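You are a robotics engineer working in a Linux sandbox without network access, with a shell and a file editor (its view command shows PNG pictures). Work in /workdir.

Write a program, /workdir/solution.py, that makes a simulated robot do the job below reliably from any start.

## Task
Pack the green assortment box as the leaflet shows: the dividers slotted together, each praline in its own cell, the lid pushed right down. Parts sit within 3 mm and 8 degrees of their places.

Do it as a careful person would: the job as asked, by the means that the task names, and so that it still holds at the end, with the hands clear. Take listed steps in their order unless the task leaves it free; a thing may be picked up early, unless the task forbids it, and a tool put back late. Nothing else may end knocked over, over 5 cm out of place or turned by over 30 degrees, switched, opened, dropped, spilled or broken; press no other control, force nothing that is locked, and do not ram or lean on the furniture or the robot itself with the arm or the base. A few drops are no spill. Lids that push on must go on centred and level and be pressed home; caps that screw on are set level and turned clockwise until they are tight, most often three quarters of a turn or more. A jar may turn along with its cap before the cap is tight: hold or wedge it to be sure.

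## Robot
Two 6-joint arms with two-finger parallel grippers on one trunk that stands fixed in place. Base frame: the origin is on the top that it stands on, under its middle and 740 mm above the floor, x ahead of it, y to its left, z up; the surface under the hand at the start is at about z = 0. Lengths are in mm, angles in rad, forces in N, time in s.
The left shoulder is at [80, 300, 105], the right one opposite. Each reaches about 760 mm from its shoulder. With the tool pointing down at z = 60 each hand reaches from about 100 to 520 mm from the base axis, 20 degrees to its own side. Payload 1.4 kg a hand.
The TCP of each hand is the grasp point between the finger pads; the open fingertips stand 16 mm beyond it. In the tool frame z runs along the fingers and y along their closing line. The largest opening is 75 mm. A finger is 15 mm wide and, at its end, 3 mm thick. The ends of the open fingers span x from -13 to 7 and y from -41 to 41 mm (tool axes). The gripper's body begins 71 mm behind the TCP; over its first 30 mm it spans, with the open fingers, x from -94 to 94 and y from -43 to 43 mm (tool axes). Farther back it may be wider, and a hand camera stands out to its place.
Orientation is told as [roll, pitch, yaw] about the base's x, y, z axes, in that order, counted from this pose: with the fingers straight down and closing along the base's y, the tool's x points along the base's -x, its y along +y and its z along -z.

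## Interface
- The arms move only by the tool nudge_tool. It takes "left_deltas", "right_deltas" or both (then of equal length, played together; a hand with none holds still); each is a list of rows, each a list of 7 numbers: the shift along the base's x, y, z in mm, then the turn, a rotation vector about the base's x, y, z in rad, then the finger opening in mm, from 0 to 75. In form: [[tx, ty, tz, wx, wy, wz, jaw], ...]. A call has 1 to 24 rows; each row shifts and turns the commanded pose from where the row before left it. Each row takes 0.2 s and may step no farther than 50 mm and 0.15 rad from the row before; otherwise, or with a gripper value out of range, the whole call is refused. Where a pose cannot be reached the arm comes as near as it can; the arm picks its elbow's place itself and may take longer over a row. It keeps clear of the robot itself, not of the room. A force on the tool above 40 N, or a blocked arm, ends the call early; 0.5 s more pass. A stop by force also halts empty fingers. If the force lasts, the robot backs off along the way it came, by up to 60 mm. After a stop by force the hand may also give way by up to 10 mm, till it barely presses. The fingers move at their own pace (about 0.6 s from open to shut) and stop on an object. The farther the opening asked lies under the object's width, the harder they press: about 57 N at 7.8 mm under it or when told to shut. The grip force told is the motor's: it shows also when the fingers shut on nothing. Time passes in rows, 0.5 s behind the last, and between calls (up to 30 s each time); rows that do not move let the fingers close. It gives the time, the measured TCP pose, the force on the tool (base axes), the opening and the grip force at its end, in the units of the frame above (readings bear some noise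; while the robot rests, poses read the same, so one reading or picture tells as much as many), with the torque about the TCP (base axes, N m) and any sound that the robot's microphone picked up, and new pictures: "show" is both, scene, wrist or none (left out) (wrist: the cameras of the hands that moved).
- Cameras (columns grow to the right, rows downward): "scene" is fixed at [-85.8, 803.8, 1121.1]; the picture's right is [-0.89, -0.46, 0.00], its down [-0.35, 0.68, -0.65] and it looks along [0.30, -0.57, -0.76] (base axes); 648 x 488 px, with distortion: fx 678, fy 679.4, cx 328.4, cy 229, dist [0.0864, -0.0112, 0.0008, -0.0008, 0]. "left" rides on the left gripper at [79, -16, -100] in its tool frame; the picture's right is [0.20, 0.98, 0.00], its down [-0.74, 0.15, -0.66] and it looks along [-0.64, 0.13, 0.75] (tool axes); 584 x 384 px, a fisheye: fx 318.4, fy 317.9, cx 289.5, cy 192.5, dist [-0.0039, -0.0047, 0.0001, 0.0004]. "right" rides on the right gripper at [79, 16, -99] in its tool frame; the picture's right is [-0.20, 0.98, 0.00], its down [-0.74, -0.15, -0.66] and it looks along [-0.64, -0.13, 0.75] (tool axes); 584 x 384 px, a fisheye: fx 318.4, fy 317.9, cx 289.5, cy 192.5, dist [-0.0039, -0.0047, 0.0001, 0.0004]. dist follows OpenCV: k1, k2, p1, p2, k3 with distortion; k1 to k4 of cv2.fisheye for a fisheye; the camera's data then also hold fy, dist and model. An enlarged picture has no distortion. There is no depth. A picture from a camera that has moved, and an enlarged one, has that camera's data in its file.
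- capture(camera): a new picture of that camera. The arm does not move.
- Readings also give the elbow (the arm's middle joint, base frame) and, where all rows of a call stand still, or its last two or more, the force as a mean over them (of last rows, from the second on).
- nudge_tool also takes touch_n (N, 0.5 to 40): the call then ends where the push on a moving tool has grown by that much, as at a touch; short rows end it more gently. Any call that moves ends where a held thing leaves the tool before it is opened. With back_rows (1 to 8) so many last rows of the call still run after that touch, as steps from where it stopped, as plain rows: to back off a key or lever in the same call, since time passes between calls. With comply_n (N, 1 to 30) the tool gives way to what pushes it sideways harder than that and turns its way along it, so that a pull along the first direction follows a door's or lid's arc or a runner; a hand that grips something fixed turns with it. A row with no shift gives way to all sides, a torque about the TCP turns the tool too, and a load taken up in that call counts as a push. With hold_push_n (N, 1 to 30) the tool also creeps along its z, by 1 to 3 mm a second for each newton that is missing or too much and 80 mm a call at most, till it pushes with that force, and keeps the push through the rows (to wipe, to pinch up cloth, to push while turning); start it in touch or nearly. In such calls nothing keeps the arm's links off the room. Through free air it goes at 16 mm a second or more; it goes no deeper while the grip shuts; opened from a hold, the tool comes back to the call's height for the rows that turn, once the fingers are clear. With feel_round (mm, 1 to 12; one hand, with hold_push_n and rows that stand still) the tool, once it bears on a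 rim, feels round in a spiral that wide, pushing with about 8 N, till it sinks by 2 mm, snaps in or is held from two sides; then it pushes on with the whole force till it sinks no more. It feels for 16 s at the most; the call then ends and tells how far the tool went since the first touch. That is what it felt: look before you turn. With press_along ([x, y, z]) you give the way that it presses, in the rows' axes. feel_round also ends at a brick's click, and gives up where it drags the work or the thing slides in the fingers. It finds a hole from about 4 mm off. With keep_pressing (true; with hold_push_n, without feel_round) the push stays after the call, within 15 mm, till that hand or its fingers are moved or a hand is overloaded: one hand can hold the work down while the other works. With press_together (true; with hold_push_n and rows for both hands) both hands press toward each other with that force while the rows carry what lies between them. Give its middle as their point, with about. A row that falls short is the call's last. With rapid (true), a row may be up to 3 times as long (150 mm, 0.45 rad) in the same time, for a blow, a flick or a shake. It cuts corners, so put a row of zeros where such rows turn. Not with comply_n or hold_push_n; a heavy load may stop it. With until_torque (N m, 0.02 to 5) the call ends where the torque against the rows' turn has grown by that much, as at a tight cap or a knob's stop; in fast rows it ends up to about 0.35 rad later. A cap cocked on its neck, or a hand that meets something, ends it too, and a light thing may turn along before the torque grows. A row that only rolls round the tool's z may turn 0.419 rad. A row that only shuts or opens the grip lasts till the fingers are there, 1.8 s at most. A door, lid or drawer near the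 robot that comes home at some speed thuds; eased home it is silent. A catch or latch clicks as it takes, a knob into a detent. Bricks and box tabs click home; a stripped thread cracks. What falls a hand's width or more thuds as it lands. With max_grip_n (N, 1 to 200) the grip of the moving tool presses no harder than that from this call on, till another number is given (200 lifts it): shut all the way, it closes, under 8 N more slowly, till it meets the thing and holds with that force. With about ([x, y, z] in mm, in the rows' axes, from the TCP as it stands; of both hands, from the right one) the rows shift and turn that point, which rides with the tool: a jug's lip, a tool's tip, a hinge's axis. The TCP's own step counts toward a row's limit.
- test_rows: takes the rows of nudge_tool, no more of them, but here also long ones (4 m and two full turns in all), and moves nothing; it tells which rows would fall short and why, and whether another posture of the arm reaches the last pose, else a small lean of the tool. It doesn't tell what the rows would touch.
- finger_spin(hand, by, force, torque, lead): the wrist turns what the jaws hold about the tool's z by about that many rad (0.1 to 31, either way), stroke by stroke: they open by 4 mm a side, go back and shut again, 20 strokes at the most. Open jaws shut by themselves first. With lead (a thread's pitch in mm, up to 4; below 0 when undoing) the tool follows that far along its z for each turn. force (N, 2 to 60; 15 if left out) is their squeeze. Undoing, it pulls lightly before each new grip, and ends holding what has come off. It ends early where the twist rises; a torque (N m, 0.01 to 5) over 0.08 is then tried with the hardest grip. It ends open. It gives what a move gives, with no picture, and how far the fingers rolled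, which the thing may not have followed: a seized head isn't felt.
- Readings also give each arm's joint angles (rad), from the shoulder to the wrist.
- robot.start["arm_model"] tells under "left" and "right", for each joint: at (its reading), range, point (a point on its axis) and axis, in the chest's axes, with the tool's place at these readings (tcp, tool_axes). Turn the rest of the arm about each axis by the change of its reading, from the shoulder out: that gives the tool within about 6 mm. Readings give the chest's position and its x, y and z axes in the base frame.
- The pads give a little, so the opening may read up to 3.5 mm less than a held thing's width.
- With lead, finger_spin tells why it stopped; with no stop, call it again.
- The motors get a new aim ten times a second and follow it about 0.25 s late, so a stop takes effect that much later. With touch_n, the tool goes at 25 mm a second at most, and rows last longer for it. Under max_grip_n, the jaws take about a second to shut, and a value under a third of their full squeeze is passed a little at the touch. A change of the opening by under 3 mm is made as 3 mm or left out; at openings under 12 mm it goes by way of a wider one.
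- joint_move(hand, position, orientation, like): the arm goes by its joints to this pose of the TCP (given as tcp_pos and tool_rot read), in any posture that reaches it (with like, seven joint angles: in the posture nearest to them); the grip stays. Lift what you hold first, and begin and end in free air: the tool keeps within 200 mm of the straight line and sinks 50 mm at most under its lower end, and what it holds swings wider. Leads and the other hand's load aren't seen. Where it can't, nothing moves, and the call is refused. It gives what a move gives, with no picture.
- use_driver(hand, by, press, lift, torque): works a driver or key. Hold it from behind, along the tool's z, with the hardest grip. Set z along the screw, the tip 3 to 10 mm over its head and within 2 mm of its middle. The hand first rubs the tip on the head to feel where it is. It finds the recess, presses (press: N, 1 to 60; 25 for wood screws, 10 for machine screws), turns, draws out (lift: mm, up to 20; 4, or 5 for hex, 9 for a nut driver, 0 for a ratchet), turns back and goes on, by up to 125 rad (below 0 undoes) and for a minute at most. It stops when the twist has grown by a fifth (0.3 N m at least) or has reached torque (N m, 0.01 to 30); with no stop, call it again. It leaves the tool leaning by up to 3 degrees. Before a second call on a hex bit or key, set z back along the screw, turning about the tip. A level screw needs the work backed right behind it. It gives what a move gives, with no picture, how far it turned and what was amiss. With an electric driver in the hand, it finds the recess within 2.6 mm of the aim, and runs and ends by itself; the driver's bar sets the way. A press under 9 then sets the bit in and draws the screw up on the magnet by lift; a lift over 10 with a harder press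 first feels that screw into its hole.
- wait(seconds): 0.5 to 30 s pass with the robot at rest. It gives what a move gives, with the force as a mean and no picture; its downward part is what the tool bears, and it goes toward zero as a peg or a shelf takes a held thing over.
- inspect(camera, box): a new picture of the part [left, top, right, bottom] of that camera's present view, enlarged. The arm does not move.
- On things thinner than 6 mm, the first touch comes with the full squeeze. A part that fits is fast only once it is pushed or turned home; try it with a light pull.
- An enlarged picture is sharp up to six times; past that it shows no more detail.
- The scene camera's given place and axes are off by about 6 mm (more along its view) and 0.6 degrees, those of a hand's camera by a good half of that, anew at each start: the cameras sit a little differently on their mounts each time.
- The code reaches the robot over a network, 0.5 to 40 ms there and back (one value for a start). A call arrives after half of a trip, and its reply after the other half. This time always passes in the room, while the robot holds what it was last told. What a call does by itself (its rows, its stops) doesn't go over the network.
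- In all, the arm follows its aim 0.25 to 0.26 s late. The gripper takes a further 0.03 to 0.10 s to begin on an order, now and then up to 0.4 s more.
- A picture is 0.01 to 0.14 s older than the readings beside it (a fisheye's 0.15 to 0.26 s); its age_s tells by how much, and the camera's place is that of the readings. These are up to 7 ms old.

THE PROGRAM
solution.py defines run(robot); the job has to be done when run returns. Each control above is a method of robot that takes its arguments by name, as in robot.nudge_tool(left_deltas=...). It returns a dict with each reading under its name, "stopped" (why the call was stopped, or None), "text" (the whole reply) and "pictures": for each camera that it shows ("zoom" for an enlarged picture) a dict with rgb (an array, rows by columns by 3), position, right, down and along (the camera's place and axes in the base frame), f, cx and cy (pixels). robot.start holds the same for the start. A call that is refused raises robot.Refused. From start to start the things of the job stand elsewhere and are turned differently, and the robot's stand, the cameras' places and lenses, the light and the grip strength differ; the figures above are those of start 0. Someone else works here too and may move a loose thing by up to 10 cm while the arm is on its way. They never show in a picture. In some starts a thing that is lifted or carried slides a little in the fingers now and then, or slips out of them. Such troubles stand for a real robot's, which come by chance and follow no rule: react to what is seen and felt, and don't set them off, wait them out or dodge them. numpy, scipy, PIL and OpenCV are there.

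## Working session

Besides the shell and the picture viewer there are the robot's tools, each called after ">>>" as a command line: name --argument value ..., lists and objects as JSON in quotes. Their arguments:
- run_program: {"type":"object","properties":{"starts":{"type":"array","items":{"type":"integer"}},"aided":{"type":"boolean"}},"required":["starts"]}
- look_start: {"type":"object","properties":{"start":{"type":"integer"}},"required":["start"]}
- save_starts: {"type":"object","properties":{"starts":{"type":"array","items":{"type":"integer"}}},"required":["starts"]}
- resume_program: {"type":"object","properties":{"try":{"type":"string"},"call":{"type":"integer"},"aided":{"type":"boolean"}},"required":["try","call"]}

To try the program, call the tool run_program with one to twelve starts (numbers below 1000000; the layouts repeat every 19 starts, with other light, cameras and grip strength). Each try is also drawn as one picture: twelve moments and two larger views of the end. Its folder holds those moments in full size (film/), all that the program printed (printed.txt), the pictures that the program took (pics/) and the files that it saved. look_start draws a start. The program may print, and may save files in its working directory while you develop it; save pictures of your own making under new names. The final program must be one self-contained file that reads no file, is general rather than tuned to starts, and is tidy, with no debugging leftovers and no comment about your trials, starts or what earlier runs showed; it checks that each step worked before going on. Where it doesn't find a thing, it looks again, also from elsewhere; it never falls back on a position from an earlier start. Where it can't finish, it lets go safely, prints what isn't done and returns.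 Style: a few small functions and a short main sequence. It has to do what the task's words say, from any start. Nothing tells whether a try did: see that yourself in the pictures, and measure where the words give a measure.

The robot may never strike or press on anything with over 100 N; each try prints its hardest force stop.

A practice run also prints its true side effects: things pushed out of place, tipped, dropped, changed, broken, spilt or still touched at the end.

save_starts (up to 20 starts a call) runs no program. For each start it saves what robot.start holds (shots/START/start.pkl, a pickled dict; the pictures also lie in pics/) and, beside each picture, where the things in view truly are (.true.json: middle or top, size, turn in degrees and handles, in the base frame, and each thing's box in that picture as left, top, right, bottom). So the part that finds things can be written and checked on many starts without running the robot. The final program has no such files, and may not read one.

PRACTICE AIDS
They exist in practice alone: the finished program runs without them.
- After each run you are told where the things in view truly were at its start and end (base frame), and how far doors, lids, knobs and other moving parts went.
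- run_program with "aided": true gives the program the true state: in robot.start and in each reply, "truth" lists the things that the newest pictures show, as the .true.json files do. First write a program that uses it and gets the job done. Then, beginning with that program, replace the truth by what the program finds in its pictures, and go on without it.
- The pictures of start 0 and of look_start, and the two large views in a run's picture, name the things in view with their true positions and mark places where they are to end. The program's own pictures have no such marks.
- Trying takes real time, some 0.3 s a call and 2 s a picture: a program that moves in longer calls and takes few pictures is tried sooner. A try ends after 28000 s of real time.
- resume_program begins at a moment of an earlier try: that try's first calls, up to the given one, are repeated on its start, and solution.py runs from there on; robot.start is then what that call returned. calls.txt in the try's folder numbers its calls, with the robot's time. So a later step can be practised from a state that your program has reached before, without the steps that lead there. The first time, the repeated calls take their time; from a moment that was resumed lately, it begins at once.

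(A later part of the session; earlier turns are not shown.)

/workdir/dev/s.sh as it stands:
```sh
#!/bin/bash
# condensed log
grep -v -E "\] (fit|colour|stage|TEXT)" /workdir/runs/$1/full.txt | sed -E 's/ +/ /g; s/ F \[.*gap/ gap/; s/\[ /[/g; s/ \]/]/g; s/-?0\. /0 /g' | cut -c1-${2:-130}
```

```bash
cd /workdir && sed -n '/STEP lid/,$p' runs/043_start89/full.txt | cut -c1-160 | head -70
```

```text
[674] STEP lid
[680] fit 692 [165] q 0.75 (0.57 0.93) tries 2 d [ 2.2  3.3 -0.2  2.1 -2.8 -1.3] at [201.  33.  -0.]
[685] fit 692 [167] q 0.67 (0.54 0.79) tries 8 d [-3.6  2.1 -0.2 -0.8  1.7 -0.2] at [203.   5.  -0.]
[688] fit 692 [168] q 0.60 (0.59 0.60) tries 14 d [ 0.4 22.6 -4.7  2.3 -0.1  0.4] at [181.   9.  -5.]
[696] fit 380 [172] q 0.88 (0.87 0.90) tries 2 d [ 2.8  0.3 -5.9  6.9 -7.   1.6] at [377. 187.   4.]
[699] fit 380 [173] q 0.92 (0.94 0.90) tries 2 d [ 1.9 -0.3  5.5 -0.1 -0.5 -0.4] at [378. 188.  10.]
[704] fit 380 [174] q 0.92 (0.94 0.89) tries 2 d [-0.6 -1.8  0.9  0.   0.   0.1] at [380. 187.  10.]
[711] gripped lid gap 16.4 F 25.8 held err [ 0.2 -0.   0.6 -0.  -0.  -0.1]
[714] TEXT stopped in row 13 (left hand): the held thing left the tool; the commanded pose is now the measured one
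[714] STOPPED stopped in row 13 (left hand): the held thing left the tool; the commanded pose is now the measured one [] [203.6  29.1  93.5] gap 4.2
[715] RETRY the fingers hold nothing [203.7  29.5  93.5]
Trying the lid again, since the fingers hold nothing.
[729] fit 692 [176] q 0.60 (0.48 0.72) tries 13 d [ 11.3 -12.7   6.4   3.6  -0.7  -1.2] at [216.  56.   6.]
[734] fit 692 [178] q 0.25 (0.25 0.26) tries 18 d [-1.1 -1.4  0.8 -0.4 -0.2 -2.4] at [200.  -9.   1.]
[734] fit 692 [178] q 0.15 (0.14 0.17) tries 18 d [ 2.4 -5.9  0.9 -0.1  0.5  0.6] at [138. -23.   1.]
[734] fit 692 [178] q 0.44 (0.45 0.42) tries 18 d [-1.2 -4.5  1.4  0.4 -0.8 -4.8] at [192. -13.   1.]
[737] fit 692 [179] q 0.57 (0.56 0.57) tries 16 d [ 3.5 -1.9 -6.5 -3.9  0.6 -1.8] at [195. -16.  -5.]
[739] fit 380 [180] q 0.42 (0.33 0.50) tries 18 d [-2.1 -1.3  0.3 -0.5  6.4  6.2] at [-2. -1.  4.]
[739] FINAL lid None held [ 0.2  0.  49.8 -0.   0.   0.1] F [-1.6, 2.7, -1.3] gap 74.9
[741] fit 380 [181] q 0.23 (0.17 0.29) tries 18 d [-4.3 -1.3  1.9  2.   1.5  8.2] at [-4. -1.  6.]
[741] FINAL lid None held [ 0.2  0.  49.8 -0.   0.   0.1] F [-2.3, 2.4, -2.4] gap 74.9
[745] fit 380 [183] q 0.72 (0.79 0.66) tries 3 d [ -1.3  -0.2   8.9 -10.5   5.8   0. ] at [196.  39.  19.]
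[748] fit 380 [184] q 0.91 (0.94 0.88) tries 2 d [ 1.1 -3.1 -1.4 -1.1 -0.1 -0. ] at [200.  39.  18.]
[752] fit 380 [185] q 0.88 (0.91 0.84) tries 2 d [-2.5 -1.2 -0.6  0.   0.   0. ] at [200.  37.  18.]
[758] gripped lid gap 16.4 F 25.4 held err [ 0.3 -0.  -0.3 -0.   0.1 -0.1]
[763] fit 380 [186] q 0.92 (0.93 0.91) tries 2 d [ 0.1 -0.  -3.7  0.1 -0.5  0.1] at [ 1. -3. 44.]
[764] fit 380 [187] q 0.44 (0.44 0.44) tries 18 d [ 1.5 -4.4 17.9 -0.6  1.6 -3. ] at [ 2. -7. 65.]
[764] in box None held [ 0.3  0.  50.7 -0.  -0.1  0.1] F [0.6, -0.4, -0.3] gap 16.1
[764] RETRY the cameras don't show the lid over the box [213.2  52.8 104.3]
Trying the lid again, since the cameras don't show the lid over the box.
[776] fit 692 [189] q 0.66 (0.54 0.77) tries 9 d [-4.1  2.4 -0.2 -0.8  1.6 -0.3] at [203.   5.  -0.]
[779] fit 692 [190] q 0.74 (0.64 0.83) tries 4 d [ 3.  21.9 -8.4  2.2  0.1 -0.1] at [182.  11.  -9.]
[785] fit 380 [191] q 0.92 (0.95 0.89) tries 2 d [ 0.1 -0.  -3.5  0.1 -0.2  0.1] at [ 0.  1. 42.]
[786] fit 380 [192] q 0.34 (0.29 0.38) tries 18 d [-0.1 -5.   5.1 -1.5 -3.6 -4.9] at [ 0. -4. 51.]
[786] in box None held [ 0.3  0.  50.7 -0.  -0.1  0.1] F [0.1, -0.7, -0.8] gap 16.1
[786] RETRY the cameras don't show the lid over the box [216.9  66.  110.1]
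Trying the lid again, since the cameras don't show the lid over the box.
[798] fit 692 [194] q 0.69 (0.58 0.80) tries 6 d [-4.1  1.5 -0.1 -0.6  1.7 -0.2] at [203.   5.  -0.]
[801] fit 692 [195] q 0.61 (0.60 0.63) tries 12 d [ 0.4 21.9 -4.9  2.2  0.2  0.3] at [181.   9.  -5.]
[807] fit 380 [196] q 0.91 (0.94 0.87) tries 2 d [ 0.1 -0.1 -3.5  0.  -0.2  0.1] at [ 3.  4. 42.]
[808] fit 380 [197] q 0.36 (0.33 0.39) tries 18 d [ -8.8  -6.1 -18.4   2.   -1.   -0.8] at [-6. -2. 27.]
[808] in box None held [ 0.3  0.  50.7 -0.  -0.1  0.1] F [-0.4, -0.6, -0.9] gap 16.1
[808] RETRY the cameras don't show the lid over the box [231.3  60.  119.3]
Trying the lid again, since the cameras don't show the lid over the box.
[820] fit 692 [199] q 0.67 (0.55 0.79) tries 7 d [-4.9  1.6 -0.2 -0.6  1.7 -0.2] at [202.   5.  -0.]
[823] fit 692 [200] q 0.61 (0.57 0.65) tries 12 d [ 1.4 20.4 -6.7  1.9 -0.1 -0.3] at [183.  10.  -7.]
[829] fit 380 [201] q 0.92 (0.95 0.90) tries 2 d [ 0.1 -0.1 -3.6  0.  -0.3  0.1] at [ 2.  5. 42.]
[830] fit 380 [202] q 0.31 (0.28 0.35) tries 18 d [ -8.4   7.5 -13.5   0.2  -0.2   0.1] at [-7. 12. 32.]
[830] in box None held [ 0.3  0.  50.7 -0.  -0.1  0.1] F [0.4, 0.2, -0.6] gap 16.1
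[830] RETRY the cameras don't show the lid over the box [246.1  52.8 126. ]
Trying the lid again, since the cameras don't show the lid over the box.
[842] fit 692 [204] q 0.68 (0.58 0.79) tries 6 d [-3.9  0.1 -0.2 -0.6  1.7 -0. ] at [202.   5.  -0.]
[845] fit 692 [205] q 0.75 (0.65 0.85) tries 4 d [ 3.1 20.7 -8.2  2.  -0.  -0.4] at [182.  11.  -9.]
[851] fit 380 [206] q 0.90 (0.94 0.86) tries 2 d [ 0.1 -0.1 -3.6  0.  -0.3  0.1] at [ 2.  4. 42.]
[852] fit 380 [207] q 0.33 (0.31 0.36) tries 18 d [-13.4 -10.2 -10.8   0.3  -0.9   0.4] at [-12.  -6.  35.]
[852] in box None held [ 0.3  0.  50.7 -0.  -0.1  0.1] F [1.3, 0.0, -0.5] gap 16.1
[852] RETRY the cameras don't show the lid over the box [261.1  45.8 135.4]
Trying the lid again, since the cameras don't show the lid over the box.
[864] fit 692 [209] q 0.66 (0.54 0.79) tries 8 d [-3.7  0.8 -0.3 -0.7  1.6 -0.2] at [202.   5.  -0.]
[867] fit 692 [210] q 0.63 (0.61 0.64) tries 11 d [-0.2 21.6 -4.9  2.4  0.3  0.3] at [181.   9.  -5.]
[873] fit 380 [211] q 0.92 (0.95 0.89) tries 2 d [ 0.1 -0.1 -3.5  0.  -0.2  0.1] at [ 2.  5. 42.]
[874] fit 380 [212] q 0.39 (0.34 0.43) tries 18 d [ -3.4  -7.7 -19.4   2.3  -0.   -1.1] at [-2. -3. 26.]
[874] in box None held [ 0.3  0.  50.7 -0.  -0.1  0.1] F [0.0, -0.1, -0.2] gap 16.1
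[874] RETRY the cameras don't show the lid over the box [274.3  38.  145.7]
Trying the lid again, since the cameras don't show the lid over the box.
[886] fit 692 [214] q 0.66 (0.54 0.78) tries 8 d [-2.9  1.2 -0.3 -0.7  1.6 -0.2] at [203.   5.  -0.]
[889] fit 692 [215] q 0.63 (0.57 0.68) tries 11 d [ 1.2 21.4 -6.2  2.1 -0.  -0.3] at [182.  10.  -7.]
[894] fit 380 [216] q 0.92 (0.95 0.89) tries 2 d [ 0.1 -0.1 -3.6  0.  -0.2  0.1] at [-2.  5. 42.]
[895] fit 380 [217] q 0.31 (0.28 0.34) tries 18 d [ -8.8 -14.6 -12.7  -1.2  -0.5  -0.9] at [-11.  -9.  32.]
[895] in box None held [ 0.3  0.  50.7 -0.  -0.1  0.1] F [-0.2, 0.1, -1.3] gap 16.1
```

```bash
cd /workdir && sed -n '/STEP rasp/,$p' runs/043_start94/full.txt | sed -E 's/ +/ /g' | cut -c1-150 | head -90
```

```text
[304] STEP raspberry praline
[310] fit 692 [70] q 0.71 (0.56 0.86) tries 4 d [ 1.9 0.7 2.7 0.6 3.2 -0.1] at [208. 10. 3.]
[315] fit 692 [72] q 0.71 (0.57 0.85) tries 4 d [-1. -0.4 4.2 4.1 -0.4 -1.7] at [207. -25. 4.]
[318] fit 692 [73] q 0.85 (0.74 0.96) tries 4 d [ 15.8 13.1 -14.3 2.5 -3.1 -0.4] at [208. -5. -11.]
[322] fit 276 [75] q 0.96 (0.96 0.97) tries 2 d [-0.1 -0.1 0.1 -0.1 -0.1 -0.1] at [ 343. -311. 7.]
[325] fit 276 [76] q 0.90 (0.93 0.88) tries 2 d [-0. 0. -0. 0. 0. -0.1] at [ 341. -310. 4.]
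[328] fit 276 [77] q 0.95 (0.96 0.93) tries 2 d [-1.7 0.3 -0. 0. -0.1 0.1] at [ 340. -309. 4.]
[343] gap -0.1
[345] gripped raspberry praline gap 21.6 F 7.3 held err [ 0.2 -0. -0. -0. 0. -0.1]
[350] fit 692 [78] q 0.85 (0.73 0.96) tries 2 d [-1.4 0.9 -1.6 0.1 -0.2 -0.4] at [-1. 1. -2.]
[351] fit 692 [79] q 0.85 (0.75 0.96) tries 2 d [ 1.4 0.7 -1.4 0.3 -0.1 0.2] at [ 1. 1. -1.]
[351] fit 276 [78, 79] q 0.77 (0.73 0.81) tries 2 d [-0.5 -0.5 -1.8 -0.2 0.8 0.3] at [38. 21. 45.]
[351] in box [ 0.2 2.1 41.3 -0.1 0.4 -0. ] held [ 0.3 -0.5 30.8 0.2 0.8 -0.2] F [-0.1, 0.8, -0.1] gap 21.6
[351] stage 0 2.08 21.38
[354] TEXT right hand out of reach, approached as far as the arm can: row 1 (row 1: the arm would meet the other arm; short by 21.0 mm and 0.017 rad)
[354] STOPPED None ['right hand out of reach, approached as far as the arm can: row 1 (row 1: the arm would meet the other arm; short by 21.0 mm and 0
[356] fit 692 [80] q 0.86 (0.75 0.97) tries 2 d [-0.8 1.1 -0. 0.1 -0. 0.1] at [-1. 1. -0.]
[357] fit 692 [81] q 0.83 (0.74 0.92) tries 2 d [ 0.2 0.1 -0. 0. -0. 0. ] at [ 0. 0. -0.]
[357] fit 276 [80, 81] q 0.87 (0.82 0.91) tries 2 d [ 0. -0.1 -0.1 -0.6 -0.2 -1.1] at [37. 18. 27.]
[357] in box [-1.5 -1.6 22.3 -0.8 0.3 -1.3] held [ 0.3 -0.6 30.9 0.9 0.6 0.9] F [0.1, -0.2, -0.5] gap 21.6
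[357] stage 0 2.37 2.47
[358] TEXT right hand out of reach, approached as far as the arm can: row 1 (row 1: the arm would meet the other arm; short by 14.0 mm and 0.087 rad)
[358] STOPPED None ['right hand out of reach, approached as far as the arm can: row 1 (row 1: the arm would meet the other arm; short by 14.0 mm and 0
[360] TEXT right hand out of reach, approached as far as the arm can: row 1 (row 1: the arm would meet the other arm; short by 30.0 mm and 0.087 rad)
[360] STOPPED None ['right hand out of reach, approached as far as the arm can: row 1 (row 1: the arm would meet the other arm; short by 30.0 mm and 0
[362] TEXT right hand out of reach, approached as far as the arm can: row 1 (row 1: the arm would meet the other arm; short by 18.0 mm and 0.035 rad)
[362] STOPPED None ['right hand out of reach, approached as far as the arm can: row 1 (row 1: the arm would meet the other arm; short by 18.0 mm and 0
[364] TEXT right hand out of reach, approached as far as the arm can: row 1 (row 1: the arm would meet the other arm; short by 33.0 mm and 0.087 rad)
[364] STOPPED None ['right hand out of reach, approached as far as the arm can: row 1 (row 1: the arm would meet the other arm; short by 33.0 mm and 0
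[366] TEXT right hand out of reach, approached as far as the arm can: row 1 (row 1: the arm would meet the other arm; short by 21.0 mm and 0.035 rad)
[366] STOPPED None ['right hand out of reach, approached as far as the arm can: row 1 (row 1: the arm would meet the other arm; short by 21.0 mm and 0
[368] TEXT right hand out of reach, approached as far as the arm can: row 1 (row 1: the arm would meet the other arm; short by 32.0 mm and 0.07 rad)
[368] STOPPED None ['right hand out of reach, approached as far as the arm can: row 1 (row 1: the arm would meet the other arm; short by 32.0 mm and 0
[370] fit 692 [82] q 0.86 (0.76 0.97) tries 2 d [ 0. -0.1 0. 0. 0. -0. ] at [ 0. -0. 0.]
[371] fit 692 [83] q 0.82 (0.74 0.90) tries 2 d [ 0.2 0.1 -0.1 0. -0. 0. ] at [ 0. 0. -0.]
[371] fit 276 [82, 83] q 0.86 (0.82 0.89) tries 2 d [-0. -0. -0. -0.3 -0.1 -0.4] at [37. 18. 26.]
[371] in box [-1.6 -1.5 22.3 -1.2 0.2 -1.7] held [ 0.3 -0.7 30.9 1.2 0.5 1.3] F [0.2, -0.6, -0.9] gap 21.6
[371] stage 1 2.44 18.26
[372] TEXT right hand out of reach, approached as far as the arm can: row 1 (row 1: the arm would meet the other arm; short by 18.0 mm and 0.07 rad)
[372] STOPPED None ['right hand out of reach, approached as far as the arm can: row 1 (row 1: the arm would meet the other arm; short by 18.0 mm and 0
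[374] fit 692 [84] q 0.86 (0.76 0.97) tries 2 d [ 0. 0. 0. -0. -0. -0.] at [0. 0. 0.]
[375] fit 692 [85] q 0.82 (0.74 0.90) tries 2 d [ 0. 0. -0.1 0. -0. 0. ] at [ 0. 0. -0.]
[375] fit 276 [84, 85] q 0.85 (0.82 0.88) tries 2 d [-0. 0. 0. -0.1 -0.1 -0.4] at [37. 18. 26.]
[375] in box [-1.6 -1.5 22.2 -1.3 0.1 -2.1] held [ 0.4 -0.7 30.9 1.3 0.4 1.7] F [0.0, 0.2, -0.1] gap 21.6
[375] stage 0 2.54 2.5
[376] TEXT right hand out of reach, approached as far as the arm can: row 1 (row 1: the arm would meet the other arm; short by 26.0 mm and 0.07 rad)
[376] STOPPED None ['right hand out of reach, approached as far as the arm can: row 1 (row 1: the arm would meet the other arm; short by 26.0 mm and 0
[378] TEXT right hand out of reach, approached as far as the arm can: row 1 (row 1: the arm would meet the other arm; short by 17.0 mm and 0.035 rad)
[378] STOPPED None ['right hand out of reach, approached as far as the arm can: row 1 (row 1: the arm would meet the other arm; short by 17.0 mm and 0
[380] TEXT right hand out of reach, approached as far as the arm can: row 1 (row 1: the arm would meet the other arm; short by 32.0 mm and 0.07 rad)
[380] STOPPED None ['right hand out of reach, approached as far as the arm can: row 1 (row 1: the arm would meet the other arm; short by 32.0 mm and 0
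[382] TEXT right hand out of reach, approached as far as the arm can: row 1 (row 1: the arm would meet the other arm; short by 20.0 mm and 0.035 rad)
[382] STOPPED None ['right hand out of reach, approached as far as the arm can: row 1 (row 1: the arm would meet the other arm; short by 20.0 mm and 0
[384] TEXT right hand out of reach, approached as far as the arm can: row 1 (row 1: the arm would meet the other arm; short by 36.0 mm and 0.07 rad)
[384] STOPPED None ['right hand out of reach, approached as far as the arm can: row 1 (row 1: the arm would meet the other arm; short by 36.0 mm and 0
[386] fit 692 [86] q 0.86 (0.75 0.97) tries 2 d [ 0. -0. 0. 0. 0. -0.] at [ 0. -0. 0.]
[387] fit 692 [87] q 0.82 (0.73 0.90) tries 2 d [ 0.1 0.1 -0.2 0. -0. 0. ] at [ 0. 0. -0.]
[387] fit 276 [86, 87] q 0.85 (0.82 0.88) tries 2 d [-0. -0. -0. 0. 0.1 -0. ] at [37. 18. 26.]
[387] in box [-1.6 -1.5 22.2 -1.3 0.2 -2.1] held [ 0.4 -0.7 30.9 1.3 0.4 1.7] F [0.2, 0.9, 0.1] gap 21.6
[387] stage 1 2.53 18.23
[388] TEXT right hand out of reach, approached as far as the arm can: row 1 (row 1: the arm would meet the other arm; short by 19.0 mm and 0.07 rad)
[388] STOPPED None ['right hand out of reach, approached as far as the arm can: row 1 (row 1: the arm would meet the other arm; short by 19.0 mm and 0
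[390] fit 692 [88] q 0.86 (0.76 0.97) tries 2 d [-0. -0. -0.1 0. -0. 0. ] at [-0. -0. -0.]
[391] fit 692 [89] q 0.82 (0.74 0.90) tries 2 d [ 0. 0. -0. 0. -0. 0.] at [ 0. 0. -0.]
[391] fit 276 [88, 89] q 0.85 (0.82 0.88) tries 2 d [-0. 0. 0. 0. 0. -0.] at [37. 18. 26.]
[391] in box [-1.6 -1.5 22.2 -1.3 0.2 -2.1] held [ 0.4 -0.7 30.9 1.3 0.4 1.7] F [-0.2, 0.5, 0.3] gap 21.6
[391] stage 0 2.54 2.49
[392] TEXT right hand out of reach, approached as far as the arm can: row 1 (row 1: the arm would meet the other arm; short by 26.0 mm and 0.07 rad)
[392] STOPPED None ['right hand out of reach, approached as far as the arm can: row 1 (row 1: the arm would meet the other arm; short by 26.0 mm and 0
[395] TEXT right hand out of reach, approached as far as the arm can: row 1 (row 1: the arm would meet the other arm; short by 5.0 mm and 0.017 rad)
[395] STOPPED None ['right hand out of reach, approached as far as the arm can: row 1 (row 1: the arm would meet the other arm; short by 5.0 mm and 0.
[397] TEXT right hand out of reach, approached as far as the arm can: row 1 (row 1: the arm would meet the other arm; short by 22.0 mm and 0.07 rad)
[397] STOPPED None ['right hand out of reach, approached as far as the arm can: row 1 (row 1: the arm would meet the other arm; short by 22.0 mm and 0
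[399] TEXT right hand out of reach, approached as far as the arm can: row 1 (row 1: the arm would meet the other arm; short by 8.0 mm and 0.017 rad)
[399] STOPPED None ['right hand out of reach, approached as far as the arm can: row 1 (row 1: the arm would meet the other arm; short by 8.0 mm and 0.
[401] TEXT right hand out of reach, approached as far as the arm can: row 1 (row 1: the arm would meet the other arm; short by 28.0 mm and 0.087 rad)
[401] STOPPED None ['right hand out of reach, approached as far as the arm can: row 1 (row 1: the arm would meet the other arm; short by 28.0 mm and 0
[403] fit 692 [90] q 0.78 (0.69 0.86) tries 2 d [ 0.4 0. -0.1 0. -0.3 -0. ] at [ 0. 0. -0.]
[404] fit 692 [91] q 0.86 (0.77 0.96) tries 2 d [ 0.1 0. -0.2 0. -0. 0. ] at [ 0. 0. -0.]
[404] fit 276 [90, 91] q 0.81 (0.78 0.84) tries 2 d [-0.2 -0. 0.6 -0.6 -0.5 0.1] at [46. 15. 38.]
[404] in box [ 7.7 -3.7 33.7 -1.2 -1.3 -1.7] held [ 0.6 -0.7 30.3 1.9 -0. 1.6] F [-0.2, -0.1, 0.2] gap 21.6
[404] stage 1 9.0 29.04
[405] TEXT right hand out of reach, approached as far as the arm can: row 2 (row 2: the arm would meet the other arm; short by 3.0 mm and 0.017 rad)
[405] STOPPED None ['right hand out of reach, approached as far as the arm can: row 2 (row 2: the arm would meet the other arm; short by 3.0 mm and 0.
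[407] TEXT right hand out of reach, approached as far as the arm can: row 1 (row 1: the arm would meet the other arm; short by 4.0 mm and 0.017 rad)
[407] STOPPED None ['right hand out of reach, approached as far as the arm can: row 1 (row 1: the arm would meet the other arm; short by 4.0 mm and 0.
[410] TEXT right hand out of reach, approached as far as the arm can: row 1 (row 1: the arm would meet the other arm; short by 9.0 mm and 0.017 rad)
[410] STOPPED None ['right hand out of reach, approached as far as the arm can: row 1 (row 1: the arm would meet the other arm; short by 9.0 mm and 0.
[412] TEXT right hand out of reach, approached as far as the arm can: row 1 (row 1: the arm would meet the other arm; short by 19.0 mm and 0.052 rad)
[412] STOPPED None ['right hand out of reach, approached as far as the arm can: row 1 (row 1: the arm would meet the other arm; short by 19.0 mm and 0
```

```bash
cd /workdir && dev/s.sh 043_start97 120 | sed -n '1,/STEP short/p' | head -90; grep -c "meet the other arm" runs/03[2-4]_*/full.txt runs/04[123]_*/full.txt | grep -v ":0"
```

```text
[4] STEP long divider
[33] gripped box gap 2.6 F 14.0 held err [0.4 0 0 0 0 0.3]
[76] gripped long divider gap 1.5 F 24.4 held err [0.2 0 -0.2 -0.1 0 -0.1]
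[82] in box [3.5 -2.2 45.9 -0.2 0 -0.3] held [-0.3 0.2 24.6 0 -0.1 -0.1] gap 1.5
[96] in box [-0.1 0.9 19.7 0 0.3 -0.2] held [-0.4 0.1 24.6 0 -0.4 -0.] gap 1.5
[106] in box [3.7 -1.7 15.8 1. -0.7 0.2] held [2.9 0.7 26.3 -1. -0.1 -0.4] gap 1.5
[112] in box [-3.1 1.1 22.2 -1.1 0.4 -0.3] held [-0.3 0.1 24.6 -0.1 -0.4 -0.] gap 1.5
[122] in box [0.5 0.7 17.9 -0.1 -0.1 -0.2] held [-0.4 0.1 24.7 0 -0.5 -0.] gap 1.5
[130] in box [-0.4 -1.8 18.7 1.5 1.1 -0.7] held [-0.9 -0.2 25. -0.6 -1.7 0.8] gap 1.5
[136] in box [0 1.4 20.4 -1. -1.1 0.7] held [-0.4 0.1 24.4 0 -0.5 0.] gap 1.5
[142] in box [3.5 -2.4 17.7 1.1 -0.4 0.5] held [2.9 0.6 26.2 -0.8 -0.1 -0.4] gap 1.5
[152] in box [-4. 1.4 21.6 -1.1 0.4 -0.2] held [-0.4 0.1 24.5 -0.1 -0.4 -0.] gap 1.5
[155] in box [4.2 -2. 16.3 1. -0.8 0.4] held [2.7 0.6 26.2 -0.8 -0.2 -0.4] gap 1.5
[169] in box [-2.8 1.5 21.8 -1.2 0.5 -0.1] held [-0.4 0.1 24.5 -0.1 -0.4 -0.1] gap 1.5
[178] in box [4. -1.5 16.7 1. -0.7 0.2] held [3.2 0.8 26.5 -1.1 0 -0.4] gap 1.5
[188] in box [-3.2 1. 21.7 -1. 0.3 -0.4] held [-0.4 0.1 24.6 0 -0.4 -0.] gap 1.5
[198] in box [-0.7 0.5 20.5 0 0.4 0.2] held [-0.4 0.1 24.6 0 -0.4 -0.] gap 1.5
[202] in box [0 1.1 19.7 -0.2 0.1 -0.2] held [-0.4 0.2 24.6 -0.1 -0.5 -0.1] gap 1.5
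[211] in box [2.7 -1.6 17. 1.1 -0.4 0.2] held [2.9 0.7 26.3 -1. 0 -0.4] gap 1.5
[222] in box [-2. 1. 21.4 -0.9 0.3 -0.1] held [-0.4 0.1 24.6 0 -0.5 -0.] gap 1.5
[227] in box [-0.3 1.4 19.1 -0.2 -1.1 0.] held [-0.2 0.1 24.4 -0.1 0.7 -0.1] gap 1.5
[234] in box [2.7 -2.3 18. 1.2 -0.4 0.2] held [2.2 0.3 25.5 -0.6 0.8 -0.2] gap 1.5
[244] in box [-2.7 1.7 21.5 -1. 0.3 -0.1] held [-0.2 0.1 24.4 0 0.6 -0.] gap 1.5
[247] RETRY the long divider does not go in [204.8 -32.3 51.5]
Trying the long divider again, since the long divider does not go in.
[268] in box [1.2 -0.3 40.9 1.1 -0.6 0.8] held [-0.3 0.2 24.5 -0.1 0.8 -0.] gap 1.5
[274] in box [0.2 0.7 20.1 0.1 0.2 0.1] held [-0.3 0.1 24.4 0.1 0.7 0.] gap 1.5
[284] in box [0.8 -0.6 11.9 1.1 -0.5 0.2] held [1.4 0.4 25.1 -0.6 0.8 -0.2] gap 1.5
[291] in box [-0.4 0.4 8.3 -1. 0.1 -0.] held [-0.1 0 24.4 -0.1 0.8 0.] gap 1.5
[300] in box [4.9 -1.9 17.7 1. -0.4 0.2] held [2.1 0.6 25.6 -0.8 1. -0.4] gap 1.5
[308] in box [-2.6 1. 21.2 -0.9 0.3 -0.3] held [-0.2 0.1 24.3 0.1 0.7 0.] gap 1.5
[312] in box [1.8 -1.8 17.5 1. -0.3 0.5] held [2.1 0.5 25.5 -0.8 1. -0.4] gap 1.5
[318] in box [-2.7 2.3 21.8 -1.2 0.5 -0.7] held [-0.2 0.1 24.4 0 0.7 -0.] gap 1.5
[321] in box [2.2 -2.2 17.4 1.1 -0.4 0.5] held [2.1 0.6 25.6 -0.7 1. -0.4] gap 1.5
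[327] in box [-2.4 2.3 22.2 -1. 0.4 -0.5] held [-0.3 0.1 24.3 0 0.6 0.] gap 1.5
[335] in box [1.9 -2.1 17.7 1. -0.3 0.4] held [2.1 0.6 25.6 -0.8 1. -0.4] gap 1.5
[346] in box [-2.3 1.7 21.1 -1. 0.3 -0.3] held [-0.2 0.1 24.4 0.1 0.7 0.] gap 1.5
[351] in box [0.4 0.1 20.1 -0.3 0 0.1] held [-0.3 0.1 24.3 0 0.7 0.] gap 1.5
[363] in box [1.7 -0.9 11.4 0.8 -0.4 0.3] held [2. 0.7 25.6 -1. 0.8 -0.4] gap 1.5
[369] in box [-0.6 -0.3 9.4 -0.9 0.4 -0.] held [-0.2 0 24.4 0 0.5 -0.] gap 1.5
[385] in box [2.8 -1.3 17.5 1.2 -0.3 0.1] held [2.1 0.6 25.6 -0.8 0.7 -0.4] gap 1.5
[390] in box [-2.3 2.5 21.7 -1. 0.3 -0.3] held [-0.3 0.1 24.3 0.1 0.4 -0.] gap 1.5
[400] in box [1.9 -1.8 16.7 0.9 -0.2 0.4] held [2.1 0.6 25.6 -0.9 0.7 -0.4] gap 1.5
[414] in box [-1.9 1.7 21.8 -0.9 0.2 -0.5] held [-0.3 0.1 24.4 0 0.4 0.] gap 1.5
[418] in box [0.3 -0.6 19.2 -0.1 0 0.2] held [-0.3 0.1 24.5 0.1 0.5 0.] gap 1.5
[424] RETRY the long divider does not go in [200.9 -32.8 45.8]
Trying the long divider again, since the long divider does not go in.
[445] in box [-1.9 0 41.8 1.8 -1.2 1.1] held [-0.1 0.1 24.4 0 1.1 -0.] gap 1.5
[457] in box [0.5 0.6 19.5 0.1 0.1 -0.] held [-0.2 0 24.4 0.1 0.9 0.] gap 1.5
[467] in box [0.8 0.3 18.9 0 -0.2 0.] held [-0.2 0 24.4 0.1 0.9 0.1] gap 1.5
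[470] in box [0.5 0.3 19.1 0.1 -0.1 0.] held [-0.2 0 24.4 0.1 0.9 0.1] gap 1.5
[475] in box [-0.1 0.5 14. 0 -0.1 -0.] held [-0.1 0 24.4 0.1 1. 0.] gap 1.5
[485] in box [-0.7 0.4 5.1 0.1 -0.2 -0.1] held [-0.1 0 24.4 0 0.9 0.1] gap 1.5
[491] in box [0.4 0.4 2.6 0.4 0 -0.1] held [0 -0.1 24.4 0.2 1. 0.] gap 1.5
[499] FINAL long divider [0.5 0.6 -0.1 1.7 0.1 0.] held [0 -0.1 24.4 0.2 1. 0.] gap 75.0
[499] STEP short divider
runs/032_start13/full.txt:12
runs/032_start17/full.txt:4
runs/041_start70/full.txt:4
runs/041_start74/full.txt:2
runs/043_start93/full.txt:8
runs/043_start94/full.txt:1290
```

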